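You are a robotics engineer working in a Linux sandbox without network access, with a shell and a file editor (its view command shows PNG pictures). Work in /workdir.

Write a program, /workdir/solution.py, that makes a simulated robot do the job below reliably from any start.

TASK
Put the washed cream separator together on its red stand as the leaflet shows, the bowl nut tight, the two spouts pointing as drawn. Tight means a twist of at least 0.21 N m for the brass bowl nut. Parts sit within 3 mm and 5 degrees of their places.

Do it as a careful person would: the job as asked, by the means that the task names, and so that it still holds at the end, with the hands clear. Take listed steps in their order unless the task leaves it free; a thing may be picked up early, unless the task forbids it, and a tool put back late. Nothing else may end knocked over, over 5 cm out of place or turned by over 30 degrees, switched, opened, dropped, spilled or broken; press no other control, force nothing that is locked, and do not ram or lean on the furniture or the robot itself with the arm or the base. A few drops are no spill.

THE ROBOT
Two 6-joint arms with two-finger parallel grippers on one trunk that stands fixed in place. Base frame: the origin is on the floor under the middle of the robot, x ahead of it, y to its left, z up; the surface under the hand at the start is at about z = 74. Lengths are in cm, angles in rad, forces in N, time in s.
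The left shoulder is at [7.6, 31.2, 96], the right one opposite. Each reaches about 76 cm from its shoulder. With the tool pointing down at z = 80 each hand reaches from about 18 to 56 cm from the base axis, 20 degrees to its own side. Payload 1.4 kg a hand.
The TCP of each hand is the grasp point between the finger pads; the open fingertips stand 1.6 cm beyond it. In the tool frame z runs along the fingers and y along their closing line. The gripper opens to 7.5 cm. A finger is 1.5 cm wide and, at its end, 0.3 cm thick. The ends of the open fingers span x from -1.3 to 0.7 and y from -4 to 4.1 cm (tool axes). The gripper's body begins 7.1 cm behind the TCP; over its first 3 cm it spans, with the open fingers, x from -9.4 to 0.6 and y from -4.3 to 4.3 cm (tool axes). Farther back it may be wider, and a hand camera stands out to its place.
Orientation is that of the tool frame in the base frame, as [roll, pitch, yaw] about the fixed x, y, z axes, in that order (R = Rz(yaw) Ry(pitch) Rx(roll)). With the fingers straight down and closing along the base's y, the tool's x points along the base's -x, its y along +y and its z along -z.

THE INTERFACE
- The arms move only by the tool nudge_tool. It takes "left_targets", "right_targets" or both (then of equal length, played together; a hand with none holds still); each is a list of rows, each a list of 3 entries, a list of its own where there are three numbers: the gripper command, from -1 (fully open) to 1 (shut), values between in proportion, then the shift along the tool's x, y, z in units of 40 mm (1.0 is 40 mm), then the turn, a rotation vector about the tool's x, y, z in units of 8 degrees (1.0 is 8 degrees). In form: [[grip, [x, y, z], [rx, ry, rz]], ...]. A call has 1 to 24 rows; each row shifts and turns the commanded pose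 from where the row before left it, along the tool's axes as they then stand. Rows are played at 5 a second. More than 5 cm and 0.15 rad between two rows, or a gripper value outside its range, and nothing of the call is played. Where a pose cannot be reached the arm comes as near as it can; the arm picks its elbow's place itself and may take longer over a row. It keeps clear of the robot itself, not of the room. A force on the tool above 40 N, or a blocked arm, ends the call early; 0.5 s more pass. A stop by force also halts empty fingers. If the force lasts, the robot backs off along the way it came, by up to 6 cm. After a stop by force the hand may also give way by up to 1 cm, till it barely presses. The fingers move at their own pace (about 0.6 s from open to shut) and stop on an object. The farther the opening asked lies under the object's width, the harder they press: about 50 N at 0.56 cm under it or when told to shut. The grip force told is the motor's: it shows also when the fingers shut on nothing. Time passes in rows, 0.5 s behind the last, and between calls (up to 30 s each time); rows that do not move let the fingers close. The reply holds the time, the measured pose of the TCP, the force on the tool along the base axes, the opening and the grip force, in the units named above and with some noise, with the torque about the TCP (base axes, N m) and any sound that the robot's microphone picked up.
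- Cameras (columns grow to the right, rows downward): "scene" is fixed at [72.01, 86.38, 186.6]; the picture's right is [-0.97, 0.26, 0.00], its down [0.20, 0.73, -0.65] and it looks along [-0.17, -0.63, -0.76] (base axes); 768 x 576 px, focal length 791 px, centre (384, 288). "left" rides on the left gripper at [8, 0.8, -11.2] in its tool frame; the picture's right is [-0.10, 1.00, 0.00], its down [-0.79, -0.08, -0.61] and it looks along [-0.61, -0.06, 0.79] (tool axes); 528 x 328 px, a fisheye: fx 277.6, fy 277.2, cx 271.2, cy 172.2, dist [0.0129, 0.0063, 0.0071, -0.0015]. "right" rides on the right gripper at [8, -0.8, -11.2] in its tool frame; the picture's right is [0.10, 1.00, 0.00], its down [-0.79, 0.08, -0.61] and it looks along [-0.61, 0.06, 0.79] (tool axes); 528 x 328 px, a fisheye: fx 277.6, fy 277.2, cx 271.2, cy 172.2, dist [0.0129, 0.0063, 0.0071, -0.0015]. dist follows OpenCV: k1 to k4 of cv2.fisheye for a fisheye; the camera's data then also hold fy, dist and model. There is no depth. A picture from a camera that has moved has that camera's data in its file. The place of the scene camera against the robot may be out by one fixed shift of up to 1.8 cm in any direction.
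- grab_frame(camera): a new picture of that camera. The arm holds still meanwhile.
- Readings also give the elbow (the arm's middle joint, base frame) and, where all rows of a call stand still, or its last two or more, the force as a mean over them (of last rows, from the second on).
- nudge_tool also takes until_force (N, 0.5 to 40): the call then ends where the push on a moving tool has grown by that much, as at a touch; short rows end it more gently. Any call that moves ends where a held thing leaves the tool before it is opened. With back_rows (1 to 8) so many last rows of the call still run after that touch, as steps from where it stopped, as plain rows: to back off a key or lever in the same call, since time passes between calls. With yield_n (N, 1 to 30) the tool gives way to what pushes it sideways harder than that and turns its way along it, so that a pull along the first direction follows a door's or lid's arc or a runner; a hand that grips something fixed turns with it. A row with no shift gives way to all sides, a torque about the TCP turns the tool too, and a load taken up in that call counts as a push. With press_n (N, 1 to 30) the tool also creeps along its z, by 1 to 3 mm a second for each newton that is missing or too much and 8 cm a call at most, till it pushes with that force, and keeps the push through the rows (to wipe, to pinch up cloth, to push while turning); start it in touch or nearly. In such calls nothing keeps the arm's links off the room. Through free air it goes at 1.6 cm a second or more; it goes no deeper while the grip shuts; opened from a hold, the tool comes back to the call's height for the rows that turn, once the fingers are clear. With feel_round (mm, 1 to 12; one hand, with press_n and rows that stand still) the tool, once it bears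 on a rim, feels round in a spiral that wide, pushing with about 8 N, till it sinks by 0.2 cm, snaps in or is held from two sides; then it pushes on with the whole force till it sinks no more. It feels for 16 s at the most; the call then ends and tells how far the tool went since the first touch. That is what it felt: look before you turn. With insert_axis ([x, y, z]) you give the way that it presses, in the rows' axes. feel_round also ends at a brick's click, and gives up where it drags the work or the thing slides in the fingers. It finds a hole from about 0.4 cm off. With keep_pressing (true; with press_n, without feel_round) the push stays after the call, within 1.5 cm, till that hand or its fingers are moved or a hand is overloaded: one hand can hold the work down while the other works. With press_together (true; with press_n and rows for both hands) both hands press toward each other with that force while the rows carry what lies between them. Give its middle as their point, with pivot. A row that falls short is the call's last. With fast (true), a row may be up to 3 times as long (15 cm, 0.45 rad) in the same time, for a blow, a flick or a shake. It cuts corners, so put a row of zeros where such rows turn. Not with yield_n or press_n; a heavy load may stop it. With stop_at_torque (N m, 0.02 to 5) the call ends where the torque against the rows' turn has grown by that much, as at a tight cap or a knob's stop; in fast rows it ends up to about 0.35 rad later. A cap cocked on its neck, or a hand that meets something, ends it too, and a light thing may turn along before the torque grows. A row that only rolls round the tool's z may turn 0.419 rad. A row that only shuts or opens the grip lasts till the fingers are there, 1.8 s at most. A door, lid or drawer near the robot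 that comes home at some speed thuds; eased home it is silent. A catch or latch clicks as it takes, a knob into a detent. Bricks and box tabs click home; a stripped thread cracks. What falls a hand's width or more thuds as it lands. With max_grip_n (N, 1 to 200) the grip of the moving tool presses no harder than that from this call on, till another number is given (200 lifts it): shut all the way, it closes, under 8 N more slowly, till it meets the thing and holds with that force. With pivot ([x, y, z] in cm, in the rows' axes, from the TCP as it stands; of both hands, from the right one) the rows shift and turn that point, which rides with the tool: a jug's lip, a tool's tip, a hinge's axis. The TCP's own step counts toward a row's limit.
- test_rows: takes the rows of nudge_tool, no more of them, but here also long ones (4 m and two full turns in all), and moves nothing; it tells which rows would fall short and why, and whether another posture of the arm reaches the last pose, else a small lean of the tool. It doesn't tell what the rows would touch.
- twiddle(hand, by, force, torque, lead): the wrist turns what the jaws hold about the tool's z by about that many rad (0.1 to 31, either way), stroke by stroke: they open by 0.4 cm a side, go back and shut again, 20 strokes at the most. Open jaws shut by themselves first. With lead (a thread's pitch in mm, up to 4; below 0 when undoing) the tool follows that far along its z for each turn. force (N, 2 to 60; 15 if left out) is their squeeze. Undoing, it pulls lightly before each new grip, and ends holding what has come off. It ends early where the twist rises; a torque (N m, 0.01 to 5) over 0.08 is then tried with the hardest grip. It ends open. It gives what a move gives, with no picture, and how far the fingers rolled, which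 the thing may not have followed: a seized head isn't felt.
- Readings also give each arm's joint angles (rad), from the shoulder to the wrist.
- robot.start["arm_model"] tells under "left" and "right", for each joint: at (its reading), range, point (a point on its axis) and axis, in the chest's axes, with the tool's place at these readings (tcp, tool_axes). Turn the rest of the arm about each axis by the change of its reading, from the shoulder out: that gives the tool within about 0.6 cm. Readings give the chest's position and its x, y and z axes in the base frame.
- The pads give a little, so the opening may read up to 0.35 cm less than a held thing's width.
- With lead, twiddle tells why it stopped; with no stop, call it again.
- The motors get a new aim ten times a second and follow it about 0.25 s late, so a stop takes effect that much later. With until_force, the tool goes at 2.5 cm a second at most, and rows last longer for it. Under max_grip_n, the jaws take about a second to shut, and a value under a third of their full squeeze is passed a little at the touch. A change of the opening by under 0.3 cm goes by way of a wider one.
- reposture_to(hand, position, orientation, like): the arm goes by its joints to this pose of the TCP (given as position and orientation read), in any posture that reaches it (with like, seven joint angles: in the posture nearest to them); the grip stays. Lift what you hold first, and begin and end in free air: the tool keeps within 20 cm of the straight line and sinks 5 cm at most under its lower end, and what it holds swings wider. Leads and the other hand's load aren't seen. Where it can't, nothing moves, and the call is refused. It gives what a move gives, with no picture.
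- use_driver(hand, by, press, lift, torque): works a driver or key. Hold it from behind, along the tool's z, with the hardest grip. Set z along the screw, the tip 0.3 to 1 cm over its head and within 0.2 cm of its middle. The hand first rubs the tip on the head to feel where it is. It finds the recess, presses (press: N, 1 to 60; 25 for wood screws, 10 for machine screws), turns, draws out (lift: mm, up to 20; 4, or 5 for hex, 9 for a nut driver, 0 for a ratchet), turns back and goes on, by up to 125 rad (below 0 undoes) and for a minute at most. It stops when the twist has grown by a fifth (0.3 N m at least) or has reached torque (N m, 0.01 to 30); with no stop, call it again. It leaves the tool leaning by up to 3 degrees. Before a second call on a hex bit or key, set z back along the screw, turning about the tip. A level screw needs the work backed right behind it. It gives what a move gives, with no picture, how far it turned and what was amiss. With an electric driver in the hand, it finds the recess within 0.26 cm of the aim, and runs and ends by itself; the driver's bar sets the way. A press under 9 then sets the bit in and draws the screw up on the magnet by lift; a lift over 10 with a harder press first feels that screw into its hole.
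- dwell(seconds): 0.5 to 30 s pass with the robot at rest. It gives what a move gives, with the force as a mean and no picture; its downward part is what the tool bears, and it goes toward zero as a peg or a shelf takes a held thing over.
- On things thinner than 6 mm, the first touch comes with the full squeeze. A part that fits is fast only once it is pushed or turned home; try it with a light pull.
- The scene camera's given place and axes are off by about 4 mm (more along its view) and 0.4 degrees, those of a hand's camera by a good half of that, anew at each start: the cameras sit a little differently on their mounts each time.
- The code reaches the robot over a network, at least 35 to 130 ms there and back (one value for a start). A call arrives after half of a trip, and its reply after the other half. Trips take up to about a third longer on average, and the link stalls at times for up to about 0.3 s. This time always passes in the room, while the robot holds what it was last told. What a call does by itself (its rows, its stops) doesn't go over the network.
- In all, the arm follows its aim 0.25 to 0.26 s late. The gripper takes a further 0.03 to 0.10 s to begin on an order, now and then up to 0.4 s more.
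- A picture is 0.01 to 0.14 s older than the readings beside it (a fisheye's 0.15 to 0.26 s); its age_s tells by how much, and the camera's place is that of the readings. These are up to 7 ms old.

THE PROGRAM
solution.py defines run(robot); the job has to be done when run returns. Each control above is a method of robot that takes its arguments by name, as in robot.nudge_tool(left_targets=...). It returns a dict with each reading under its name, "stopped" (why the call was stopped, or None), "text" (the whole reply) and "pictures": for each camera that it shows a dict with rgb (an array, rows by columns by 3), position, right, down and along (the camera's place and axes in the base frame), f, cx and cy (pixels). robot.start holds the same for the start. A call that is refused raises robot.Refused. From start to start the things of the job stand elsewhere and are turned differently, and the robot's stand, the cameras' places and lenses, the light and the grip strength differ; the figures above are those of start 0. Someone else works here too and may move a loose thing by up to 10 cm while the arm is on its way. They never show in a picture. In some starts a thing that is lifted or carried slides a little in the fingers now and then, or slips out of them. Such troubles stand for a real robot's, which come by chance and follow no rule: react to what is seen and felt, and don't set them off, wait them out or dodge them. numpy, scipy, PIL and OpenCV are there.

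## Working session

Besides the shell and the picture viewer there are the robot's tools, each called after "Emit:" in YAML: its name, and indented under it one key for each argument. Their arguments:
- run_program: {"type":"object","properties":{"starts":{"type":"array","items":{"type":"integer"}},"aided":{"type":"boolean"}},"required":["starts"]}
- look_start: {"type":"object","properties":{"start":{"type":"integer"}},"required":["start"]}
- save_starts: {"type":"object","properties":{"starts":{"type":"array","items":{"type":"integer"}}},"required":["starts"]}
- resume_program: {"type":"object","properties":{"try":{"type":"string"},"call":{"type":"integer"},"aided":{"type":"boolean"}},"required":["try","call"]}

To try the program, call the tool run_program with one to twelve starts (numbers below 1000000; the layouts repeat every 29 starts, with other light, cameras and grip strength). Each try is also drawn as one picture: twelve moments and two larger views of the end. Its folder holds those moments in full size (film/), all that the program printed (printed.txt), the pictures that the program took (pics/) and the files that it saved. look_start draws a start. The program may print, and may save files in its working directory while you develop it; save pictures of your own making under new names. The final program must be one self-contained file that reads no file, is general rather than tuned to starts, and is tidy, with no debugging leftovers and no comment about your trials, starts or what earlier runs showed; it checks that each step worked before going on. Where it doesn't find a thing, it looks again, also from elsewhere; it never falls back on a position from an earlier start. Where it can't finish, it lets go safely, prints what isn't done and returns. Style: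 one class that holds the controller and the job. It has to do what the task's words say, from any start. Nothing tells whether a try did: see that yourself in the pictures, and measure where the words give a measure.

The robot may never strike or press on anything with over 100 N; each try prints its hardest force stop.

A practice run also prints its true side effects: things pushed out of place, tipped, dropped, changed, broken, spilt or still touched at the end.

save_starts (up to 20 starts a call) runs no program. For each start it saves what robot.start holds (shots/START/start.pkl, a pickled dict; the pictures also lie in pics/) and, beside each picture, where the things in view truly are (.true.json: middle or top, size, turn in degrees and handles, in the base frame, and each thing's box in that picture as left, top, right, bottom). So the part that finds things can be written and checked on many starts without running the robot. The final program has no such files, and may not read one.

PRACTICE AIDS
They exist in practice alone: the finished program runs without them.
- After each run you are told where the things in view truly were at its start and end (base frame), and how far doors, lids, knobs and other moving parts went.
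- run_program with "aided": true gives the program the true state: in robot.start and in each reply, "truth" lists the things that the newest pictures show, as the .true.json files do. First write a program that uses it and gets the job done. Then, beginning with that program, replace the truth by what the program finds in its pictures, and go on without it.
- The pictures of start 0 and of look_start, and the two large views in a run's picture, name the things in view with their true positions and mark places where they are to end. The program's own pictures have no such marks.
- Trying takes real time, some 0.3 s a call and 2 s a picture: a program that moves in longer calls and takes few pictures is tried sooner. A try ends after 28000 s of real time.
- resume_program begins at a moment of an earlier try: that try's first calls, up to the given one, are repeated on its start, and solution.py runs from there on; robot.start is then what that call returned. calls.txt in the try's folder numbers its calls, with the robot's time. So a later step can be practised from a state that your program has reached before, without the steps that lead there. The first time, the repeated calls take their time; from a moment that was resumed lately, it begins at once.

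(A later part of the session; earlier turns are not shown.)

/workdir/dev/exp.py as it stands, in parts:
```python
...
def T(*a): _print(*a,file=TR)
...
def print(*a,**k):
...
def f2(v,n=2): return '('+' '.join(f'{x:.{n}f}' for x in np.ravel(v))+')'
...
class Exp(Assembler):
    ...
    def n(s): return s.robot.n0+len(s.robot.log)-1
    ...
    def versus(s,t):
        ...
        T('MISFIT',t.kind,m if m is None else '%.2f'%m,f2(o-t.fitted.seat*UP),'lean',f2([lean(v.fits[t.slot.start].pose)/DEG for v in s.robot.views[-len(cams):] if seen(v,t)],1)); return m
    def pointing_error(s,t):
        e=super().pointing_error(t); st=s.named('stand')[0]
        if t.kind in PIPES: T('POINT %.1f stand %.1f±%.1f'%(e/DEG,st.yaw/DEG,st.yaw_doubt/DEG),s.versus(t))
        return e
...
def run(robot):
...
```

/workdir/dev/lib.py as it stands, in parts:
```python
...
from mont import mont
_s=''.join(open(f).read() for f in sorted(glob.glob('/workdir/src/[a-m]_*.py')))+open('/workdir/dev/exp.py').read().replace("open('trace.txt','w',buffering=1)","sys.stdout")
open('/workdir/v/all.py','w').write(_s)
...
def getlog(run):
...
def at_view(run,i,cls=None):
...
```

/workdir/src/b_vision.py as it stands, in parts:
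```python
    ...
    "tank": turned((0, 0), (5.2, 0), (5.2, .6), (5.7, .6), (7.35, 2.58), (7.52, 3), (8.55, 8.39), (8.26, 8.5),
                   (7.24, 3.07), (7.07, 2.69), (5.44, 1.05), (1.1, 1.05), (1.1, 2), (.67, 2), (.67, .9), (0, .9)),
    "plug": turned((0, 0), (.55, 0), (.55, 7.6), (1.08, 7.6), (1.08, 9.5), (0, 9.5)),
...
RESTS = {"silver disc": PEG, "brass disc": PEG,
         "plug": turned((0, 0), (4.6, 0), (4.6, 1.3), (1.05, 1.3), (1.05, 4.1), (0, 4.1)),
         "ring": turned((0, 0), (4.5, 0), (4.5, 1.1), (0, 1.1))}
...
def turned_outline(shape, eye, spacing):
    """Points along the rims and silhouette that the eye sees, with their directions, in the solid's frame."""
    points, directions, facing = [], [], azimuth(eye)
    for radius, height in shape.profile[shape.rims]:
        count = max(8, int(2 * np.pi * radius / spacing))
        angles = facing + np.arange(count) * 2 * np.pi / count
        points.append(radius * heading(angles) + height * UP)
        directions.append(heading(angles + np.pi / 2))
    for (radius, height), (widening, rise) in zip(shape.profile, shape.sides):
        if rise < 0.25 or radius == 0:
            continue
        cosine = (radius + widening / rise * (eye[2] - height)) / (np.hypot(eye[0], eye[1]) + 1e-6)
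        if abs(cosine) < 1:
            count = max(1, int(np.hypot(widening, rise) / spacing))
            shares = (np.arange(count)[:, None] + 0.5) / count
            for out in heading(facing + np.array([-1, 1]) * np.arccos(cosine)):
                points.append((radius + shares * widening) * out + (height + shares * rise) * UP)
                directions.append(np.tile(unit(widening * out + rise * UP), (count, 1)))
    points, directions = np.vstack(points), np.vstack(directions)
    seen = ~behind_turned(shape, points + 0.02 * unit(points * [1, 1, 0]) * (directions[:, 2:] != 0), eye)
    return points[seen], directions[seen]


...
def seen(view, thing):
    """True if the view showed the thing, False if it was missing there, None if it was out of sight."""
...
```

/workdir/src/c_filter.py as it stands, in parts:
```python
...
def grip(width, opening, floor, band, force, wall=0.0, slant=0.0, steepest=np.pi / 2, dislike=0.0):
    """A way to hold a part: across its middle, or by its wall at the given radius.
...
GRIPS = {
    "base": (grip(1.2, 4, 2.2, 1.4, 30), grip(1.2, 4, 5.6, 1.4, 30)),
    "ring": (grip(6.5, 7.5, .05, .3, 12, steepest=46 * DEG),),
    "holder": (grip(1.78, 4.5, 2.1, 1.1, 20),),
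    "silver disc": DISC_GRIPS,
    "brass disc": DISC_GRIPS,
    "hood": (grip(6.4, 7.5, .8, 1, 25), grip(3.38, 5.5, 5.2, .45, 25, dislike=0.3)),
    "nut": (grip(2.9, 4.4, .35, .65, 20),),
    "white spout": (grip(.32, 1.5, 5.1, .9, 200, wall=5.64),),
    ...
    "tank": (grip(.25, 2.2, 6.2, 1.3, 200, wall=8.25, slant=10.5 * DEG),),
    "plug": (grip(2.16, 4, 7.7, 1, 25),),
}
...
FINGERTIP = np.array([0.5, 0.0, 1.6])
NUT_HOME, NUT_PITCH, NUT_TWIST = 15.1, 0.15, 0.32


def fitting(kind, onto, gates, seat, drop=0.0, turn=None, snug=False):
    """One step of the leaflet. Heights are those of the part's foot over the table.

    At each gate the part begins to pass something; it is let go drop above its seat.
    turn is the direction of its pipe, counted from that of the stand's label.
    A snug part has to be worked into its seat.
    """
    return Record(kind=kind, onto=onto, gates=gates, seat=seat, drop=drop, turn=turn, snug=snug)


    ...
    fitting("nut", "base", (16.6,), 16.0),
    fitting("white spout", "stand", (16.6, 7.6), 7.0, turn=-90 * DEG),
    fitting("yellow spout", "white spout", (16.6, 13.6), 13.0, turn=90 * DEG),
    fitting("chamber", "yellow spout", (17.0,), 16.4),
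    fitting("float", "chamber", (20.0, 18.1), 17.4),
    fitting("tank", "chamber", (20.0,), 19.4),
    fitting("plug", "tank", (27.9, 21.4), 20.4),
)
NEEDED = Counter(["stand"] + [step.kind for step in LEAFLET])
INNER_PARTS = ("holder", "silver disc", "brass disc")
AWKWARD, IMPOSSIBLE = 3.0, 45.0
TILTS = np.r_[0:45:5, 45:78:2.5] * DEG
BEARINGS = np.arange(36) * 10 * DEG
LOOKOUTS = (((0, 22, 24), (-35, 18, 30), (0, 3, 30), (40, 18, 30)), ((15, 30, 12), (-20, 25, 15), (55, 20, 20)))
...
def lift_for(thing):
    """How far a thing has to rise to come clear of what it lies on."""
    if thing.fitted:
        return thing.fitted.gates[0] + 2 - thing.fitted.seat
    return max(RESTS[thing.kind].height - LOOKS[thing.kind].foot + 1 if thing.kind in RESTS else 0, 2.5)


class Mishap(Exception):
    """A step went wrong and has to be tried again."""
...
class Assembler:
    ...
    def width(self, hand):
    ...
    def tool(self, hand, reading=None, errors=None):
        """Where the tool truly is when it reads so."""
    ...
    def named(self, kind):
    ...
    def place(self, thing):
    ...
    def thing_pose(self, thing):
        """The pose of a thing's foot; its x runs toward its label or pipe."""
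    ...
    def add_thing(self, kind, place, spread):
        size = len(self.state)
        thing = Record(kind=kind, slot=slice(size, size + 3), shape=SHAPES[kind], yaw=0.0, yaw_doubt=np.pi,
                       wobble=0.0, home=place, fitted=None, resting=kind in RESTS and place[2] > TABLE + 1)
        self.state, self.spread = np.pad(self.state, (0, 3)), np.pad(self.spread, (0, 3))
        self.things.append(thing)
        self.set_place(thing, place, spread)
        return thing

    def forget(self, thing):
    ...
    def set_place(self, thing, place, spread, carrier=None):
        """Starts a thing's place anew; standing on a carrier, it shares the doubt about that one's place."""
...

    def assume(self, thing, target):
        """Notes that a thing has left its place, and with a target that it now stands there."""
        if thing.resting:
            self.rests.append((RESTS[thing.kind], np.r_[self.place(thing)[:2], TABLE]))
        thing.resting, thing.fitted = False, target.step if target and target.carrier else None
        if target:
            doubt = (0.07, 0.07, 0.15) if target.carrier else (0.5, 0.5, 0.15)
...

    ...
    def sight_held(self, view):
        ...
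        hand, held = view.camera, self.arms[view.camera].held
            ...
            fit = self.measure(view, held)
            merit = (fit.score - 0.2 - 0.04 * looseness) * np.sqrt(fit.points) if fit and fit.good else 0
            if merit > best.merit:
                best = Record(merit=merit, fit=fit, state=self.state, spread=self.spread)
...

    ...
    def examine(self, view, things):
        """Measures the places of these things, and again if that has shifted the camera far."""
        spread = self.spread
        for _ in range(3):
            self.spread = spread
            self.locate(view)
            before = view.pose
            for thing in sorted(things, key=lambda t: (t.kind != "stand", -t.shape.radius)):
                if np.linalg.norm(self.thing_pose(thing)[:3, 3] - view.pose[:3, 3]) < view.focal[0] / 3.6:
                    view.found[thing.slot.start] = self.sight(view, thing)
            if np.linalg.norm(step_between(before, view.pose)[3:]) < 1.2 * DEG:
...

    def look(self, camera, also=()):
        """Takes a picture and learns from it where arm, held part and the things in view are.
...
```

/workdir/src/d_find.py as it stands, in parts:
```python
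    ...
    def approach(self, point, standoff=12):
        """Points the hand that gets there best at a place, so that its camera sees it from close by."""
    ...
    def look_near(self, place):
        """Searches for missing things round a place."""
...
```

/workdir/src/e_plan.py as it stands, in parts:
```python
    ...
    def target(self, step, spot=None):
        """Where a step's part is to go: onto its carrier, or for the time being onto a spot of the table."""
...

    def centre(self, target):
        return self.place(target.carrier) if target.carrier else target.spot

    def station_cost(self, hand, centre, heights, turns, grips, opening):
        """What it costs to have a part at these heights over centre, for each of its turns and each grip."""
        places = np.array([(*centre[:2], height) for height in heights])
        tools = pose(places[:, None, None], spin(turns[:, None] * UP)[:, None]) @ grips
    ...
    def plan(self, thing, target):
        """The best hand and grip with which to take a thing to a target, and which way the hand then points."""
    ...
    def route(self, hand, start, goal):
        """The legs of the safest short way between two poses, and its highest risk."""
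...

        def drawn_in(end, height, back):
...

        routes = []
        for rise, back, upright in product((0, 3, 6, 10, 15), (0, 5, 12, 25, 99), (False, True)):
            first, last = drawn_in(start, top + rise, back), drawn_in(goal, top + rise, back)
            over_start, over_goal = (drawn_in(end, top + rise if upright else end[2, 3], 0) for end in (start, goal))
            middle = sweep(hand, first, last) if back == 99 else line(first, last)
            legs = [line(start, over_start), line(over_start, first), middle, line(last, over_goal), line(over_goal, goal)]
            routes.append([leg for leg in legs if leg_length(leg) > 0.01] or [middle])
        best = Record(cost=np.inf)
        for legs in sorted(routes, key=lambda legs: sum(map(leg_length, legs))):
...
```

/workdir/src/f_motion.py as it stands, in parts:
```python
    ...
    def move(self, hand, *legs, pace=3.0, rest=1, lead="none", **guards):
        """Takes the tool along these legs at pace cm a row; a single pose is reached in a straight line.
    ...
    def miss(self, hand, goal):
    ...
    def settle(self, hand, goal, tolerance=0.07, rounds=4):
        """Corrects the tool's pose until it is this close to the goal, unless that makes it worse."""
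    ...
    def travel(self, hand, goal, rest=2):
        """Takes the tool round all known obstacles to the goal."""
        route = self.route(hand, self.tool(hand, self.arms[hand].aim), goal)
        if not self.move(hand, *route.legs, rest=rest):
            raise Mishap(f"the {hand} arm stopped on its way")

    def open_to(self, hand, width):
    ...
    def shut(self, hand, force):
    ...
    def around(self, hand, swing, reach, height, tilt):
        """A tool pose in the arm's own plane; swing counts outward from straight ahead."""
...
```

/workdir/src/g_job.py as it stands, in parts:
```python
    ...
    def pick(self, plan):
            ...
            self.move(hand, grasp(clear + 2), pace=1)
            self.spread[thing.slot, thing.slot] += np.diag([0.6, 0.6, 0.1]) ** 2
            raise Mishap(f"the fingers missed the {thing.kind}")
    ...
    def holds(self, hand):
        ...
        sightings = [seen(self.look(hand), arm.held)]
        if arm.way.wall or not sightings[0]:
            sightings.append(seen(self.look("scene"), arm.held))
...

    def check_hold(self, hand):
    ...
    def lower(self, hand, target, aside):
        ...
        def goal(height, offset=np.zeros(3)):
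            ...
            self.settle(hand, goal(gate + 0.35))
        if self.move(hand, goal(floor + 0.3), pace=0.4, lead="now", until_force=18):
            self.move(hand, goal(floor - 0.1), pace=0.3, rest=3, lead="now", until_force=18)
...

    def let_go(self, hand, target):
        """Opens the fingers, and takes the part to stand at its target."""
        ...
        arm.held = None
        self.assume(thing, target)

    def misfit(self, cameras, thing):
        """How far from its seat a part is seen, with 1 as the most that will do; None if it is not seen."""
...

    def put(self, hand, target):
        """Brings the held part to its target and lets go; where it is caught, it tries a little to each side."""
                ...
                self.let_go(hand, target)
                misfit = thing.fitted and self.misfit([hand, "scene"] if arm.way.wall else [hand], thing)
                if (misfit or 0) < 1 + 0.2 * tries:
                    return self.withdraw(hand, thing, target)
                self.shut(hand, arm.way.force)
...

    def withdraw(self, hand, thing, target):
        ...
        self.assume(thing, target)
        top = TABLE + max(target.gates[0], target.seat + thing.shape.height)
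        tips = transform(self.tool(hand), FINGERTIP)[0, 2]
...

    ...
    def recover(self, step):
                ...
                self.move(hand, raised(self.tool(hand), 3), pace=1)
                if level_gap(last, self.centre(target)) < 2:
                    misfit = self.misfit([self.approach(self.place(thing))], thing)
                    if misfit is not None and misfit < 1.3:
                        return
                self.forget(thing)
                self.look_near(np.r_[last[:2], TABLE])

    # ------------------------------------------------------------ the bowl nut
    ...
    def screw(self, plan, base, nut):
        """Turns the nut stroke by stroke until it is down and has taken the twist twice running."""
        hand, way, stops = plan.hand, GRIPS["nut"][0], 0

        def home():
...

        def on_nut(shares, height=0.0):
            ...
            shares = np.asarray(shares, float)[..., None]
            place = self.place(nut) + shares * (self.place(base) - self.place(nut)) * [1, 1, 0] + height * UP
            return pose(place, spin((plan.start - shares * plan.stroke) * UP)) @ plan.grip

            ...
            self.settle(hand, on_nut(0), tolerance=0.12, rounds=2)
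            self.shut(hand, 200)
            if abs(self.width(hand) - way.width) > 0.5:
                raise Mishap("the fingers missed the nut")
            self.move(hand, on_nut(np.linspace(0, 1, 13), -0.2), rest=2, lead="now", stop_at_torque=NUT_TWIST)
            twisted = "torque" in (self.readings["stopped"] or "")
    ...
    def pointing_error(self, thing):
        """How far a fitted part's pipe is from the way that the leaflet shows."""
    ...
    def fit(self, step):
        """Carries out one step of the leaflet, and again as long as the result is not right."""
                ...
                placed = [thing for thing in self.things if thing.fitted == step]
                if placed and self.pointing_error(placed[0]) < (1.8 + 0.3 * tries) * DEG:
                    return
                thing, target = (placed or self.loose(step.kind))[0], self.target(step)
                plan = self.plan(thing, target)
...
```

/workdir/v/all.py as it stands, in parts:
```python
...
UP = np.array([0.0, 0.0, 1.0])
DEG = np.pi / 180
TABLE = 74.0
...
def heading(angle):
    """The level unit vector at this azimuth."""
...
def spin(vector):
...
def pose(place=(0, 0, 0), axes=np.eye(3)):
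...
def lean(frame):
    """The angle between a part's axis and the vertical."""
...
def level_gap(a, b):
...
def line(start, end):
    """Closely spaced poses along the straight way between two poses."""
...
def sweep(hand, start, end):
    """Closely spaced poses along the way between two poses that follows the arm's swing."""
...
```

```bash
cd /workdir; cp -r src v/src_bak3; python - <<'E'
import re
def sub(f,a,b,n=1):
    s=open(f).read(); assert s.count(a)>=1,(f,a); open(f,'w').write(s.replace(a,b) if n==0 else s.replace(a,b,n))
B,C,D,E_,F,G=['src/'+x for x in('b_vision.py','c_filter.py','d_find.py','e_plan.py','f_motion.py','g_job.py')]
sub(B,"(1.1, 1.05), (1.1, 2), (.67, 2), (.67, .9), (0, .9)),","(1.1, 1.05), (1.1, 2.85), (.72, 2.85), (.6, 2.6),\n                   (.6, .9), (0, .9)),")
sub(C,'"base": (grip(1.2, 4, 2.2, 1.4, 30), grip(1.2, 4, 5.6, 1.4, 30)),','"base": (grip(1.2, 4, 2.2, 1.4, 200), grip(1.2, 4, 5.6, 1.4, 200)),')
sub(C,'"plug": (grip(2.16, 4, 7.7, 1, 25),),','"plug": (grip(2.16, 4, 7.7, 1, 25, steepest=46 * DEG),),')
sub(C,'grip(2.9, 4.4, .35, .65, 20)','grip(2.86, 4.4, .42, .6, 20)')
sub(C,'NUT_HOME, NUT_PITCH, NUT_TWIST = 15.1, 0.15, 0.32','NUT_HOME, NUT_PITCH, NUT_TWIST, NUT_GRIP = 15.1, 0.15, 0.42, 54')
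sub(C,'''def fitting(kind, onto, gates, seat, drop=0.0, turn=None, snug=False):''','''def fitting(kind, onto, gates, seat, drop=0.0, turn=None, snug=False, sway=3 * DEG):''')
sub(C,'''    A snug part has to be worked into its seat.
''','''    A snug part has to be worked into its seat. Seated, it seems to lean by sway at the most.
''')
sub(C,"turn=turn, snug=snug)","turn=turn, snug=snug, sway=sway)")
sub(C,'''    fitting("white spout", "stand", (16.6, 7.6), 7.0, turn=-90 * DEG),
    fitting("yellow spout", "white spout", (16.6, 13.6), 13.0, turn=90 * DEG),
    fitting("chamber", "yellow spout", (17.0,), 16.4),
    fitting("float", "chamber", (20.0, 18.1), 17.4),
    fitting("tank", "chamber", (20.0,), 19.4),
    fitting("plug", "tank", (27.9, 21.4), 20.4),''','''    fitting("white spout", "stand", (16.6, 7.6), 7.0, drop=0.1, turn=-90 * DEG),
    fitting("yellow spout", "white spout", (16.6, 13.6), 13.0, drop=0.1, turn=90 * DEG),
    fitting("chamber", "yellow spout", (17.0,), 16.4, drop=0.1),
    fitting("float", "chamber", (20.0, 18.1), 17.4, drop=0.1),
    fitting("tank", "chamber", (20.0,), 19.4, drop=0.1),
    fitting("plug", "tank", (27.9, 22.3), 20.4, drop=0.3, sway=12 * DEG),''')
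sub(C,'''INNER_PARTS = ("holder", "silver disc", "brass disc")
''','''INNER_PARTS = ("holder", "silver disc", "brass disc")
STACKED_PARTS = ("white spout", "yellow spout", "chamber", "tank")
LARGE_PARTS = (*STACKED_PARTS, "base", "plug")
''')
sub(C,"wobble=0.0, home=place, fitted=None, resting=kind in RESTS and place[2] > TABLE + 1)","wobble=0.0, home=place, fitted=None, misfit=None,\n                       resting=kind in RESTS and place[2] > TABLE + 1)")
sub(C,'''    def assume(self, thing, target):''','''    def doubt(self, thing, aside, height=0.0):
        """Allows for a thing having been shifted by about so much."""
        self.spread[thing.slot, thing.slot] += np.diag([aside, aside, height]) ** 2

    def assume(self, thing, target):''')
sub(C,'''        thing.resting, thing.fitted = False, target.step if target and target.carrier else None
''','''        thing.resting, thing.misfit = False, None
        thing.fitted = target.step if target and target.carrier else None
''')
sub(C,"merit = (fit.score - 0.2 - 0.04 * looseness) * np.sqrt(fit.points) if fit and fit.good else 0\n","merit = (fit.score - 0.2 - 0.04 * (looseness + sink)) * np.sqrt(fit.points) if fit and fit.good else 0\n")
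sub(E_,'''    def centre(self, target):
        return self.place(target.carrier) if target.carrier else target.spot
''','''    def centre(self, target):
        """The middle of a target. Stacked parts have play, which is used to keep them over the stand."""
        if target.carrier and target.kind in STACKED_PARTS:
            return (self.place(target.carrier) + self.place(self.named("stand")[0])) / 2
        return self.place(target.carrier) if target.carrier else target.spot
''')
sub(E_,'''        routes = []
        for rise, back, upright in product((0, 3, 6, 10, 15), (0, 5, 12, 25, 99), (False, True)):
            first, last = drawn_in(start, top + rise, back), drawn_in(goal, top + rise, back)
            over_start, over_goal = (drawn_in(end, top + rise if upright else end[2, 3], 0) for end in (start, goal))
            middle = sweep(hand, first, last) if back == 99 else line(first, last)
''','''        routes = []
        for rise, back, manner in product((0, 3, 6, 10, 15), (0, 5, 12, 25, 99), ("slant", "upright", "low")):
            first, last = (drawn_in(end, rise + (min(top, max(end[2, 3], 98)) if manner == "low" else top), back)
                           for end in (start, goal))
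            over_start, over_goal = (drawn_in(end, top + rise if manner == "upright" else end[2, 3], 0)
                                     for end in (start, goal))
            middle = sweep(hand, first, last) if back == 99 else line(first, last)
''')
sub(F,'''        route = self.route(hand, self.tool(hand, self.arms[hand].aim), goal)
        if not self.move(hand, *route.legs, rest=rest):
            raise Mishap(f"the {hand} arm stopped on its way")
''','''        for _ in range(3):
            if self.move(hand, *self.route(hand, self.tool(hand, self.arms[hand].aim), goal).legs, rest=rest):
                return
            if self.readings["stopped"]:
                break
        raise Mishap(f"the {hand} arm stopped on its way")
''')
sub(G,"self.spread[thing.slot, thing.slot] += np.diag([0.6, 0.6, 0.1]) ** 2","self.doubt(thing, 0.6, 0.1)")
sub(G,'if arm.way.wall or not sightings[0]:','if arm.held.kind in LARGE_PARTS or not sightings[0]:')
s=open(G).read()
a=s.index("        if self.move(hand, goal(floor + 0.3), pace=0.4"); b=s.index("    def let_go")
s=s[:a]+'''        for _ in range(2):
            free = (self.move(hand, goal(floor + 0.3), pace=0.4, rest=2, lead="now", until_force=18)
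                    and self.miss(hand, goal(floor + 0.3))[2] > -0.3)
            self.move(hand, goal(floor - 0.1), pace=0.3, rest=3, lead="now" if free else "same", until_force=18)
            if target.snug or self.miss(hand, goal(floor))[2] < -0.25:
                turns = np.linspace(0, 6 * np.pi, 37)
                spiral = 0.22 * np.sin(turns / 6)[:, None] * heading(turns)
                self.move(hand, goal(floor - 0.1, spiral), pace=0.12, rest=3, lead="same", until_force=18)
            felt = self.thing_pose(arm.held)[2, 3]
            for thing in self.things:
                self.doubt(thing, 0.08 * bool(thing.fitted and thing.kind in STACKED_PARTS))
            self.check_hold(hand)
            frame = self.thing_pose(arm.held)
            height = max(frame[2, 3], felt - 0.15) - TABLE
            if height < floor + 0.3 and lean(frame) < 8 * DEG:
                self.settle(hand, goal(floor), tolerance=0.1, rounds=3 * (target.kind in LARGE_PARTS))
                return True
            if height > target.gates[-1] - 0.1:
                break
            self.move(hand, goal(height), pace=0.3)
        return False

'''+s[b:]
a=s.index("    def misfit"); b=s.index("    def put(")
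s=s[:a]+'''    def inspect(self, thing, hand):
        """Measures how far from its seat a fitted part is; a misfit of 1 is the most that will do."""
        step, stand = thing.fitted, self.named("stand")[0]
        self.set_place(thing, self.place(thing), (0.15, 0.15, 0.3), stand)
        thing.wobble = 4 * DEG
        views = [self.look(hand, [thing])]
        if thing.kind in LARGE_PARTS or not seen(views[0], thing):
            views.append(self.look("scene", [thing]))
        views = [view for view in views if seen(view, thing)]
        thing.wobble = 0.0
        if views:
            leaning = min(lean(view.fits[thing.slot.start].pose) for view in views)
            for view in views:
                self.examine(view, [thing] * bool(leaning < 3 * DEG))
            offset = self.place(thing) - self.centre(self.target(step))
            height = self.place(thing)[2] - self.place(stand)[2]
            thing.misfit = max(leaning / step.sway, (height - step.seat) / 0.3,
                               np.hypot(*offset[:2]) / (0.25 if thing.kind in STACKED_PARTS else 0.45))

    def confirm(self, thing):
        """Makes sure that a fitted part has been seen in or near its seat; if it is not there, searches for it."""
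        for standoff in (12, 20):
            if thing.misfit is None:
                self.inspect(thing, self.approach(self.place(thing) + thing.shape.height / 2 * UP, standoff))
        if thing.misfit is None:
            self.forget(thing)
            self.look_near(np.r_[self.place(thing)[:2], TABLE])
            raise Mishap(f"the {thing.kind} is not seen in its seat")

'''+s[b:]
s=s.replace('''                misfit = thing.fitted and self.misfit([hand, "scene"] if arm.way.wall else [hand], thing)
                if (misfit or 0) < 1 + 0.2 * tries:
''','''                if thing.fitted:
                    self.inspect(thing, hand)
                if (thing.misfit or 0) < 1 + 0.2 * tries:
                    thing.misfit = thing.misfit and min(thing.misfit, 0.99)
''')
s=s.replace('''        self.assume(thing, target)
        top = TABLE''','''        top = TABLE''')
s=s.replace('''                if level_gap(last, self.centre(target)) < 2:
                    misfit = self.misfit([self.approach(self.place(thing))], thing)
                    if misfit is not None and misfit < 1.3:
                        return
                self.forget(thing)
                self.look_near(np.r_[last[:2], TABLE])
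''','''                if level_gap(last, self.centre(target)) > 2:
                    self.forget(thing)
                    self.look_near(np.r_[last[:2], TABLE])
''')
s=s.replace('''                if placed and self.pointing_error(placed[0]) < (1.8 + 0.3 * tries) * DEG:
                    return
''','''                if placed:
                    self.confirm(placed[0])
                    if placed[0].misfit < 1.3 and self.pointing_error(placed[0]) < (1.8 + 0.3 * tries) * DEG:
                        return
''')
s=s.replace('''        hand, way, stops = plan.hand, GRIPS["nut"][0], 0
''','''        hand, way, stops, higher = plan.hand, GRIPS["nut"][0], 0, 0.0
''')
s=s.replace('''* [1, 1, 0] + height * UP
            return pose(place, spin((plan.start''','''* [1, 1, 0]
            return pose(place + (height + higher) * UP, spin((plan.start''')
s=s.replace('''            self.shut(hand, 200)
            if abs(self.width(hand) - way.width) > 0.5:
                raise Mishap("the fingers missed the nut")
''','''            self.shut(hand, NUT_GRIP)
            if not -0.4 < self.width(hand) - way.width < 0.7 or higher > 0.5:
                raise Mishap("the fingers missed the nut")
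            if self.width(hand) > way.width + 0.2:  # they are on the hood's neck
                self.open_to(hand, way.opening)
                higher += 0.15
                continue
''')
open(G,'w').write(s)
E
grep -n "def put" -A 24 src/g_job.py
```

```text
150:    def put(self, hand, target):
151-        """Brings the held part to its target and lets go; where it is caught, it tries a little to each side."""
152-        arm = self.arms[hand]
153-        thing = arm.held
154-        for tries, aside in enumerate(((0, 0), (0, 0), (0.15, 0), (-0.15, 0), (0, 0.15), (0, -0.15))):
155-            if self.lower(hand, target, aside):
156-                self.let_go(hand, target)
157-                if thing.fitted:
158-                    self.inspect(thing, hand)
159-                if (thing.misfit or 0) < 1 + 0.2 * tries:
160-                    thing.misfit = thing.misfit and min(thing.misfit, 0.99)
161-                    return self.withdraw(hand, thing, target)
162-                self.shut(hand, arm.way.force)
163-                self.take_up(hand, thing, arm.way, self.hold(hand))
164-            rise = TABLE + target.gates[0] + 2 - self.thing_pose(thing)[2, 3]
165-            self.move(hand, raised(self.tool(hand), rise), pace=0.8)
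166-        raise Mishap(f"the {thing.kind} does not go in")
167-
168-    def withdraw(self, hand, thing, target):
169-        """Raises the open hand clear of the part that it has put down."""
170-        top = TABLE + max(target.gates[0], target.seat + thing.shape.height)
171-        tips = transform(self.tool(hand), FINGERTIP)[0, 2]
172-        self.move(hand, raised(self.tool(hand), top + 1.5 - tips), pace=1, rest=3, lead="now")
173-
174-    def set_down(self, hand, step):
```

```bash
cd /workdir; python - <<'E'
def sub(f,a,b,n=1):
    s=open(f).read(); assert s.count(a)>=1,(f,a); open(f,'w').write(s.replace(a,b) if n==0 else s.replace(a,b,n))
B,C,D,E_,F,G=['src/'+x for x in('b_vision.py','c_filter.py','d_find.py','e_plan.py','f_motion.py','g_job.py')]
sub(C,"fitted=None, misfit=None,","fitted=None, seated=None,")
sub(C,"thing.resting, thing.misfit = False, None","thing.resting, thing.seated = False, None")
s=open(G).read()
a=s.index("    def inspect"); b=s.index("    def put(")
s=s[:a]+'''    def misfit(self, thing, hand):
        """How far from its seat a fitted part is seen, with 1 as the most that will do; None if it is not seen."""
        step, stand = thing.fitted, self.named("stand")[0]
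        self.set_place(thing, self.place(thing), (0.15, 0.15, 0.3), stand)
        thing.wobble = 4 * DEG
        views = [self.look(hand, [thing])]
        if thing.kind in LARGE_PARTS or not seen(views[0], thing):
            views.append(self.look("scene", [thing]))
        views = [view for view in views if seen(view, thing)]
        thing.wobble = 0.0
        if not views:
            return None
        leaning = min(lean(view.fits[thing.slot.start].pose) for view in views)
        for view in views:
            self.examine(view, [thing] if leaning < 3 * DEG and thing.kind in STACKED_PARTS else [])
        aside = level_gap(self.place(thing), self.centre(self.target(step)))
        return max(leaning / step.sway, (self.place(thing)[2] - self.place(stand)[2] - step.seat) / 0.3,
                   aside / (0.22 if thing.kind in STACKED_PARTS else 0.45))

    def inspect(self, thing, hand, tolerance):
        """Notes whether a fitted part is seen to sit right; one without play is then known to be just there."""
        misfit = self.misfit(thing, hand)
        if misfit is not None:
            if misfit < tolerance and thing.kind not in STACKED_PARTS:
                self.assume(thing, self.target(thing.fitted))
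            thing.seated = bool(misfit < tolerance)

    def confirm(self, thing):
        """Whether a fitted part sits right. One not yet seen is looked at from afar, and searched for if it is gone."""
        for standoff in (12, 20):
            if thing.seated is None:
                self.inspect(thing, self.approach(self.place(thing) + thing.shape.height / 2 * UP, standoff), 1.3)
        if thing.seated is None:
            self.forget(thing)
            self.look_near(np.r_[self.place(thing)[:2], TABLE])
            raise Mishap(f"the {thing.kind} is not seen in its seat")
        return thing.seated

'''+s[b:]
s=s.replace('''                    self.inspect(thing, hand)
                if (thing.misfit or 0) < 1 + 0.2 * tries:
                    thing.misfit = thing.misfit and min(thing.misfit, 0.99)
''','''                    self.inspect(thing, hand, 1 + 0.2 * tries)
                if thing.seated is not False:
''')
s=s.replace('''                if placed:
                    self.confirm(placed[0])
                    if placed[0].misfit < 1.3 and self.pointing_error(placed[0]) < (1.8 + 0.3 * tries) * DEG:
                        return
''','''                if placed and self.confirm(placed[0]) and self.pointing_error(placed[0]) < (1.8 + 0.3 * tries) * DEG:
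                    return
''')
open(G,'w').write(s)
X='dev/exp.py'
s=open(X).read()
a=s.index("    def misfit"); b=s.index("    def pointing_error")
s=s[:a]+'''    def misfit(s,t,h):
        s.focus=t; n=s.n(); m=super().misfit(t,h); o=s.place(t)-s.place(s.named('stand')[0])
        T('MISFIT',t.kind,m if m is None else '%.2f'%m,f2(o-t.fitted.seat*UP),'lean',f2([lean(v.fits[t.slot.start].pose)/DEG for v in s.robot.views[n-s.n():] if seen(v,t)],1),s.versus(t)); return m
    def confirm(s,t):
        if t.seated is None and t.kind in ('ring',*INNER_PARTS):
            for so in (12,20):
                if t.seated is None: s.inspect(t,s.approach(s.place(t)+t.shape.height/2*UP,so),1.3)
            if t.seated is None: print('UNSEEN',t.kind); s.assume(t,s.target(t.fitted)); t.seated=True
        return super().confirm(t)
    def lower(s,h,target,aside):
        r=super().lower(h,target,aside); T('LOWER',target.kind,r,aside); return r
'''+s[b:]
open(X,'w').write(s)
E
cat > dev/k5.py <<'E'
def job(A):
    A.run(); A.focus=None; A.look('scene'); st=A.place(A.named('stand')[0])
    for t in A.things: T('END',A.versus(t),f2(A.place(t)-st))
E
cd dev; python mk.py k5.py; python -c "
from lib import *
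A,c=at_view('025_start12',327); A.look(c); A.readings.update(getlog('025_start12')[328][2]); h='left'
t=time.time(); r=A.route(h,A.tool(h),A.around(h,65*DEG,26,100,8*DEG)); print(r.risk,len(r.legs),time.time()-t)
"; python -m pyflakes ../solution.py 2>&1 | head
```

```text
0.4311970081406566 2 1.6778807640075684
python3.13: No module named pyflakes
```

Emit:
run_program:
  starts: [28,6,0,12,10,13,16,20,21,26,25,3]
  aided: true

```text
start 28: the simulator could not run this start; take another

start 6: the simulator could not run this start; take another

start 0: the simulator could not run this start; take another

start 12: the program ran to its end; ended at 754 s after 147 calls; force stops 0; side effects: none; picture: runs/026_start12/film.png
truly, at the start (base frame, cm): bowl base middle [62.4, 24.4, 78.4], turned 68.0 degrees; black sealing ring middle [43.7, 10.0, 75.6], turned -81.0 degrees; disc holder middle [40.2, -7.8, 76.3], turned -114.0 degrees; silver disc middle [43.3, 45.6, 77.7], turned -92.0 degrees; silver disc middle [42.9, 37.2, 77.7], turned -92.0 degrees; silver disc middle [42.3, 20.4, 77.7], turned -92.0 degrees; silver disc middle [51.7, 45.3, 77.7], turned -92.0 degrees; silver disc middle [51.3, 36.9, 77.7], turned -92.0 degrees; silver disc middle [51.0, 28.5, 77.7], turned -92.0 degrees; brass disc middle [42.6, 28.8, 78.2], turned -92.0 degrees; bowl hood middle [73.4, 17.6, 77.0], turned 158.0 degrees; white milk spout middle [79.7, 37.9, 77.3], turned -146.0 degrees; yellow cream spout middle [44.9, -26.1, 76.0], turned 51.0 degrees; blue float chamber middle [65.6, -7.4, 75.8], turned 121.0 degrees; orange float middle [51.8, -5.7, 75.0], turned -59.0 degrees; milk tank middle [71.5, -25.5, 78.2], turned -90.0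 degrees
truly, at the end (base frame, cm): bowl base middle [44.1, 9.5, 79.8], turned 50.0 degrees; black sealing ring middle [44.7, 9.2, 76.7], turned -83.0 degrees; disc holder middle [40.2, -7.8, 76.3], turned -114.0 degrees; silver disc middle [43.3, 45.6, 77.7], turned -92.0 degrees; silver disc middle [42.9, 37.2, 77.7], turned -92.0 degrees; silver disc middle [42.3, 20.4, 77.7], turned -92.0 degrees; silver disc middle [51.7, 45.3, 77.7], turned -92.0 degrees; silver disc middle [51.3, 36.9, 77.7], turned -92.0 degrees; silver disc middle [51.0, 28.5, 77.7], turned -92.0 degrees; brass disc middle [42.6, 28.8, 78.2], turned -92.0 degrees; bowl hood middle [73.4, 17.6, 77.0], turned 158.0 degrees; white milk spout middle [79.7, 37.9, 77.3], turned -146.0 degrees; yellow cream spout middle [44.9, -26.1, 76.0], turned 51.0 degrees; blue float chamber middle [65.6, -7.4, 75.8], turned 121.0 degrees; orange float middle [51.8, -5.7, 75.0], turned -59.0 degrees; milk tank middle [71.5, -25.5, 78.2], turned -90.0 degrees
Trying again: the ring has slipped out of the fingers.
Trying again: the ring has slipped out of the fingers.
Trying again: the ring is not where it was.
Trying again: the ring is not where it was.
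Trying again: the ring is not where it was.
Trying again: the ring is not where it was.
Trying again: the ring is not where it was.
Trying again: the ring is not where it was.
Trying again: the ring is not where it was.
Stopped: the ring could not be fitted. Not done: ring, holder, silver disc, silver disc, silver disc, silver disc, silver disc, silver disc, brass disc, hood, nut, white spout, yellow spout, chamber, float, tank, plug.
calls 147 real 1904 cpu 361

start 10: the simulator could not run this start; take another

start 13: the simulator could not run this start; take another

start 16: the simulator could not run this start; take another

start 20: the simulator could not run this start; take another

start 21: the program ran to its end; ended at 4744 s after 1565 calls; force stops 0; side effects: none; picture: runs/026_start21/film.png
truly, at the start (base frame, cm): bowl base middle [68.5, 25.0, 78.4], turned -81.0 degrees; black sealing ring middle [37.0, 6.6, 75.6], turned -69.0 degrees; disc holder middle [34.7, -8.0, 76.3], turned -129.0 degrees; silver disc middle [34.7, 45.7, 77.7], turned -88.0 degrees; silver disc middle [35.0, 37.3, 77.7], turned -88.0 degrees; silver disc middle [35.7, 20.5, 77.7], turned -88.0 degrees; silver disc middle [43.1, 46.1, 77.7], turned -88.0 degrees; silver disc middle [43.4, 37.7, 77.7], turned -88.0 degrees; silver disc middle [43.8, 29.3, 77.7], turned -88.0 degrees; brass disc middle [35.4, 28.9, 78.2], turned -88.0 degrees; bowl hood middle [70.0, 4.6, 77.0], turned -75.0 degrees; white milk spout middle [60.1, 41.8, 77.3], turned -152.0 degrees; yellow cream spout middle [40.4, -34.2, 76.0], turned -90.0 degrees; blue float chamber middle [65.1, -8.5, 75.8], turned 0.0 degrees; orange float middle [59.4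, 19.4, 75.0], turned 165.0 degrees; milk tank middle [58.8, -24.8, 78.2], turned -93.0 degrees
truly, at the end (base frame, cm): white milk spout middle [53.1, 10.8, 84.3], turned 90.0 degrees; yellow cream spout middle [53.2, 5.1, 89.0], turned -89.0 degrees; blue float chamber middle [53.3, 7.9, 92.2], turned 8.0 degrees; milk tank middle [53.4, 7.9, 97.6], turned -41.0 degrees; black tank stopper middle [53.9, 10.4, 95.3], turned -112.0 degrees; white mailer left front ear middle [37.0, -60.4, 74.1], turned to -0.0 degrees (shut 90.0, open 0.0); white mailer front wall middle [36.9, -72.0, 74.1], turned to -0.0 degrees (shut 90.0, open 0.0); white mailer left wall top middle [46.5, -54.8, 74.1], turned to 0.0 degrees (shut 90.0, open 0.0); white mailer left inner wall middle [46.5, -50.8, 74.1], turned to 0.0 degrees (shut 90.0, open 0.0); white mailer left outer wall middle [46.5, -58.9, 74.1], turned to -0.0 degrees (shut 90.0, open 0.0); peg board middle [40.0, 33.0, 76.5], turned -86.0 degrees; white mailer middle [46.5, -72.0, 74.1], turned -90.0 degrees; white mailer right front ear middle [37.0, -83.6, 74.1], turned to -0.0 degrees (shut 90.0, open 0.0); wooden linen tray middle [50.0, 69.0, 75.7], turned -90.0 degrees
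truly, parts that move: white mailer left front ear turns from 90 (shut) to 0 (open) degrees: -0 at the start, -0 to -0 on the way, -0 at the end; white mailer front wall turns from 90 (shut) to 0 (open) degrees: -0 at the start, -0 to -0 on the way, -0 at the end; white mailer left wall top turns from 90 (shut) to 0 (open) degrees: 0 at the start, 0 to 0 on the way, 0 at the end; white mailer left inner wall turns from 90 (shut) to 0 (open) degrees: 0 at the start, 0 to 0 on the way, 0 at the end; white mailer left outer wall turns from 90 (shut) to 0 (open) degrees: -0 at the start, -0 to -0 on the way, -0 at the end; white mailer left back ear turns from 90 (shut) to 0 (open) degrees: 0 at the start, 0 to 0 on the way, 0 at the end; white mailer right front ear turns from 90 (shut) to 0 (open) degrees: -0 at the start, -0 to -0 on the way, -0 at the end; white mailer left lid wing turns from 90 (shut) to 0 (open) degrees: 0 at the start, 0 to 0 on the way, 0 at the end
Trying again: the base is not where it was.
Trying again: the hood is not where it was.
Trying again: the hood is not where it was.
Trying again: the plug does not go in.
Trying again: the plug does not go in.
Trying again: the plug is not seen in its seat.
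Trying again: the plug is not where it was.
Trying again: the plug is not where it was.
Trying again: the plug is not where it was.
Trying again: the plug is not where it was.
Trying again: the plug is not where it was.
Stopped: the plug could not be fitted. Not done: plug.
calls 1565 real 8846 cpu 1199

start 26: the simulator could not run this start; take another

start 25: the program ran to its end; ended at 2421 s after 784 calls; force stops 0; side effects: none; picture: runs/026_start25/film.png
truly, at the start (base frame, cm): bowl base middle [57.7, 4.7, 78.4], turned 32.0 degrees; black sealing ring middle [31.0, 0.2, 75.6], turned -86.0 degrees; disc holder middle [38.2, -10.6, 76.3], turned 125.0 degrees; silver disc middle [33.4, 35.7, 77.7], turned -95.0 degrees; silver disc middle [32.7, 27.4, 77.7], turned -95.0 degrees; silver disc middle [31.4, 10.6, 77.7], turned -95.0 degrees; silver disc middle [41.8, 35.1, 77.7], turned -95.0 degrees; silver disc middle [41.1, 26.7, 77.7], turned -95.0 degrees; silver disc middle [40.4, 18.3, 77.7], turned -95.0 degrees; brass disc middle [32.1, 19.0, 78.2], turned -95.0 degrees; bowl hood middle [60.7, 15.5, 77.0], turned 84.0 degrees; white milk spout middle [58.0, 31.8, 77.3], turned -116.0 degrees; yellow cream spout middle [36.8, -29.8, 76.0], turned 29.0 degrees; blue float chamber middle [61.3, -13.4, 75.8], turned 176.0 degrees; orange float middle [67.7, 2.5, 75.0], turned 93.0 degrees; milk tank middle [59.5, -31.8, 78.2], turned -81.0 degrees
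truly, at the end (base frame, cm): white milk spout middle [48.1, 0.9, 84.3], turned 90.0 degrees; yellow cream spout middle [48.1, -4.7, 89.0], turned -90.0 degrees; blue float chamber middle [48.2, -1.8, 92.2], turned -138.0 degrees; orange float middle [48.3, -1.8, 92.4], turned 88.0 degrees; milk tank middle [48.1, -1.7, 97.6], turned -57.0 degrees; black tank stopper middle [48.1, -1.7, 99.1], turned -99.0 degrees; white mailer left front ear middle [32.0, -70.4, 74.1], turned to -0.0 degrees (shut 90.0, open 0.0); white mailer left inner wall middle [41.5, -60.8, 74.1], turned to 0.0 degrees (shut 90.0, open 0.0); white mailer left wall top middle [41.5, -64.8, 74.1], turned to 0.0 degrees (shut 90.0, open 0.0); wooden linen tray middle [45.0, 59.0, 75.7], turned -90.0 degrees; white mailer left outer wall middle [41.5, -68.9, 74.1], turned to -0.0 degrees (shut 90.0, open 0.0); white mailer front wall middle [31.8, -82.0, 74.1], turned to -0.0 degrees (shut 90.0, open 0.0); blue cold pack middle [52.0, -49.5, 74.8], turned -6.0 degrees; peg board middle [36.6, 22.8, 76.5], turned -95.0 degrees
truly, parts that move: white mailer left inner wall turns from 90 (shut) to 0 (open) degrees: 0 at the start, 0 to 0 on the way, 0 at the end; white mailer left front ear turns from 90 (shut) to 0 (open) degrees: -0 at the start, -0 to -0 on the way, -0 at the end; white mailer left wall top turns from 90 (shut) to 0 (open) degrees: 0 at the start, 0 to 0 on the way, 0 at the end; white mailer left outer wall turns from 90 (shut) to 0 (open) degrees: -0 at the start, -0 to -0 on the way, -0 at the end; white mailer front wall turns from 90 (shut) to 0 (open) degrees: -0 at the start, -0 to -0 on the way, -0 at the end; white mailer left lid wing turns from 90 (shut) to 0 (open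) degrees: 0 at the start, 0 to 0 on the way, 0 at the end; white mailer left back ear turns from 90 (shut) to 0 (open) degrees: 0 at the start, 0 to 0 on the way, 0 at the end; white mailer lid turns from 90 (shut) to 0 (open) degrees: -0 at the start, -0 to -0 on the way, -0 at the end
Trying again: the ring has slipped out of the fingers.
The cream separator is put together.
calls 784 real 5774 cpu 620

start 3: the program ran to its end; ended at 1840 s after 563 calls; force stops 0; side effects: none; picture: runs/026_start3/film.png
truly, at the start (base frame, cm): bowl base middle [52.8, 37.3, 78.4], turned -4.0 degrees; black sealing ring middle [34.8, 3.6, 75.6], turned -92.0 degrees; disc holder middle [35.7, -6.1, 76.3], turned -67.0 degrees; silver disc middle [34.5, 39.4, 77.7], turned -88.0 degrees; silver disc middle [34.8, 31.0, 77.7], turned -88.0 degrees; silver disc middle [35.3, 14.2, 77.7], turned -88.0 degrees; silver disc middle [42.9, 39.6, 77.7], turned -88.0 degrees; silver disc middle [43.2, 31.2, 77.7], turned -88.0 degrees; silver disc middle [43.4, 22.8, 77.7], turned -88.0 degrees; brass disc middle [35.0, 22.6, 78.2], turned -88.0 degrees; bowl hood middle [63.8, 12.1, 77.0], turned 92.0 degrees; white milk spout middle [66.0, 34.3, 77.3], turned 84.0 degrees; yellow cream spout middle [44.2, -29.5, 76.0], turned -32.0 degrees; blue float chamber middle [69.8, -5.6, 75.8], turned 5.0 degrees; orange float middle [56.6, -13.4, 75.0], turned -149.0 degrees; milk tank middle [68.0, -28.8, 78.2], turned -79.0 degrees
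truly, at the end (base frame, cm): bowl base middle [53.0, 3.0, 86.2], turned -46.0 degrees; black sealing ring middle [53.0, 3.0, 82.8], turned -82.0 degrees; bowl hood middle [53.0, 3.1, 86.1], turned 98.0 degrees; white milk spout middle [66.0, 34.3, 77.3], turned 84.0 degrees; yellow cream spout middle [44.2, -29.5, 76.0], turned -32.0 degrees; blue float chamber middle [69.8, -5.6, 75.8], turned 5.0 degrees; orange float middle [56.6, -13.4, 75.0], turned -149.0 degrees; milk tank middle [68.0, -28.8, 78.2], turned -79.0 degrees; black tank stopper middle [43.7, 14.4, 80.1], turned -88.0 degrees; brass bowl nut middle [53.0, 3.0, 90.0], turned 101.0 degrees; white mailer left front ear middle [37.0, -65.4, 74.1], turned to -0.0 degrees (shut 90.0, open 0.0); white mailer left inner wall middle [46.5, -55.8, 74.1], turned to 0.0 degrees (shut 90.0, open 0.0); white mailer left wall top middle [46.5, -59.8, 74.1], turned to 0.0 degrees (shut 90.0, open 0.0); white mailer front wall middle [36.8, -77.0, 74.1], turned to -0.0 degrees (shut 90.0, open 0.0); white mailer left outer wall middle [46.5, -63.9, 74.1], turned to -0.0 degrees (shut 90.0, open 0.0); peg board middle [39.1, 26.9, 76.5], turned -88.0 degrees
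truly, parts that move: white mailer left inner wall turns from 90 (shut) to 0 (open) degrees: 0 at the start, 0 to 0 on the way, 0 at the end; white mailer left front ear turns from 90 (shut) to 0 (open) degrees: -0 at the start, -0 to -0 on the way, -0 at the end; white mailer left wall top turns from 90 (shut) to 0 (open) degrees: 0 at the start, 0 to 0 on the way, 0 at the end; white mailer front wall turns from 90 (shut) to 0 (open) degrees: -0 at the start, -0 to -0 on the way, -0 at the end; white mailer left outer wall turns from 90 (shut) to 0 (open) degrees: -0 at the start, -0 to -0 on the way, -0 at the end
Trying again: the silver disc has slipped out of the fingers.
Trying again: the fingers missed the nut.
Trying again: the fingers missed the nut.
Trying again: the fingers missed the nut.
Stopped: the bowl nut could not be tightened. Not done: nut, white spout, yellow spout, chamber, float, tank, plug.
calls 563 real 5104 cpu 484
```

```bash
cd /workdir; ls -la runs/026_*/ | head -80; df -h /workdir | tail -1; du -sh runs
```

```text
runs/026_start0/:
total 124
drwxr-xr-x  4 agent agent   4096 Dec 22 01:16 .
drwxr-xr-x 71 agent agent   4096 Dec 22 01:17 ..
drwxr-xr-x  2 agent agent   4096 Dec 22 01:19 .link
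drwxr-xr-x  2 agent agent   4096 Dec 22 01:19 pics
-rw-r--r--  1 agent agent      0 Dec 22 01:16 printed.txt
-rw-r--r--  1 agent agent 106330 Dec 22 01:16 solution.py
-rw-r--r--  1 agent agent   1995 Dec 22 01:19 trace.txt

runs/026_start10/:
total 124
drwxr-xr-x  4 agent agent   4096 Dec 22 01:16 .
drwxr-xr-x 71 agent agent   4096 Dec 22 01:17 ..
drwxr-xr-x  2 agent agent   4096 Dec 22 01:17 .link
drwxr-xr-x  2 agent agent   4096 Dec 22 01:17 pics
-rw-r--r--  1 agent agent      0 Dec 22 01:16 printed.txt
-rw-r--r--  1 agent agent 106330 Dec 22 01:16 solution.py
-rw-r--r--  1 agent agent   2116 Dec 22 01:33 trace.txt

runs/026_start12/:
total 61104
drwxr-xr-x  4 agent agent     4096 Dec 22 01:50 .
drwxr-xr-x 71 agent agent     4096 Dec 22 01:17 ..
-rw-r--r--  1 agent agent     3253 Jan  1  1970 calls.txt
-rw-r--r--  1 agent agent   164522 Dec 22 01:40 ck_0_47.pkl
drwxr-xr-x  2 agent agent     4096 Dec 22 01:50 film
-rw-r--r--  1 agent agent  1484115 Jan  1  1970 film.png
-rw-r--r--  1 agent agent 60756439 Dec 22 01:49 log.pkl
drwxr-xr-x  2 agent agent     4096 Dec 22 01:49 pics
-rw-r--r--  1 agent agent      665 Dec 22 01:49 printed.txt
-rw-r--r--  1 agent agent   106330 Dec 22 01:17 solution.py
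-rw-r--r--  1 agent agent    19356 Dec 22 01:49 trace.txt

runs/026_start13/:
total 124
drwxr-xr-x  4 agent agent   4096 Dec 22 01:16 .
drwxr-xr-x 71 agent agent   4096 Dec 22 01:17 ..
drwxr-xr-x  2 agent agent   4096 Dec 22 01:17 .link
drwxr-xr-x  2 agent agent   4096 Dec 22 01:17 pics
-rw-r--r--  1 agent agent      0 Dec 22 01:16 printed.txt
-rw-r--r--  1 agent agent 106330 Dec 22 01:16 solution.py
-rw-r--r--  1 agent agent   2200 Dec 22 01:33 trace.txt

runs/026_start16/:
total 124
drwxr-xr-x  4 agent agent   4096 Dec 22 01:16 .
drwxr-xr-x 71 agent agent   4096 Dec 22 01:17 ..
drwxr-xr-x  2 agent agent   4096 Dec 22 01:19 .link
drwxr-xr-x  2 agent agent   4096 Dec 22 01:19 pics
-rw-r--r--  1 agent agent      0 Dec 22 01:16 printed.txt
-rw-r--r--  1 agent agent 106330 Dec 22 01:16 solution.py
-rw-r--r--  1 agent agent   1997 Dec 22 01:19 trace.txt

runs/026_start20/:
total 124
drwxr-xr-x  4 agent agent   4096 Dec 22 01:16 .
drwxr-xr-x 71 agent agent   4096 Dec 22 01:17 ..
drwxr-xr-x  2 agent agent   4096 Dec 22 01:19 .link
drwxr-xr-x  2 agent agent   4096 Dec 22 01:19 pics
-rw-r--r--  1 agent agent      0 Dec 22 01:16 printed.txt
-rw-r--r--  1 agent agent 106330 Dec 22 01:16 solution.py
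-rw-r--r--  1 agent agent   1997 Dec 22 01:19 trace.txt

runs/026_start21/:
total 451280
drwxr-xr-x  4 agent agent      4096 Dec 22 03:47 .
drwxr-xr-x 71 agent agent      4096 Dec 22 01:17 ..
-rw-r--r--  1 agent agent     37698 Jan  1  1970 calls.txt
-rw-r--r--  1 agent agent    171536 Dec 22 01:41 ck_0_57.pkl
-rw-r--r--  1 agent agent    202238 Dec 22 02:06 ck_10_418.pkl
-rw-r--r--  1 agent agent    202320 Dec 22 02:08 ck_11_440.pkl
-rw-r--r--  1 agent agent    202747 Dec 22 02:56 ck_12_780.pkl
-rw-r--r--  1 agent agent    202054 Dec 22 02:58 ck_13_808.pkl
-rw-r--r--  1 agent agent    202133 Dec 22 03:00 ck_14_836.pkl
-rw-r--r--  1 agent agent    203289 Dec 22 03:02 ck_15_881.pkl
-rw-r--r--  1 agent agent    201747 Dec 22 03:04 ck_16_912.pkl
-rw-r--r--  1 agent agent    171964 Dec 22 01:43 ck_1_88.pkl
-rw-r--r--  1 agent agent    172174 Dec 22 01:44 ck_2_116.pkl
-rw-r--r--  1 agent agent    172331 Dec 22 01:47 ck_3_145.pkl
/dev/vda        252G  8.0G   74G  10% /
3.4G	runs
```

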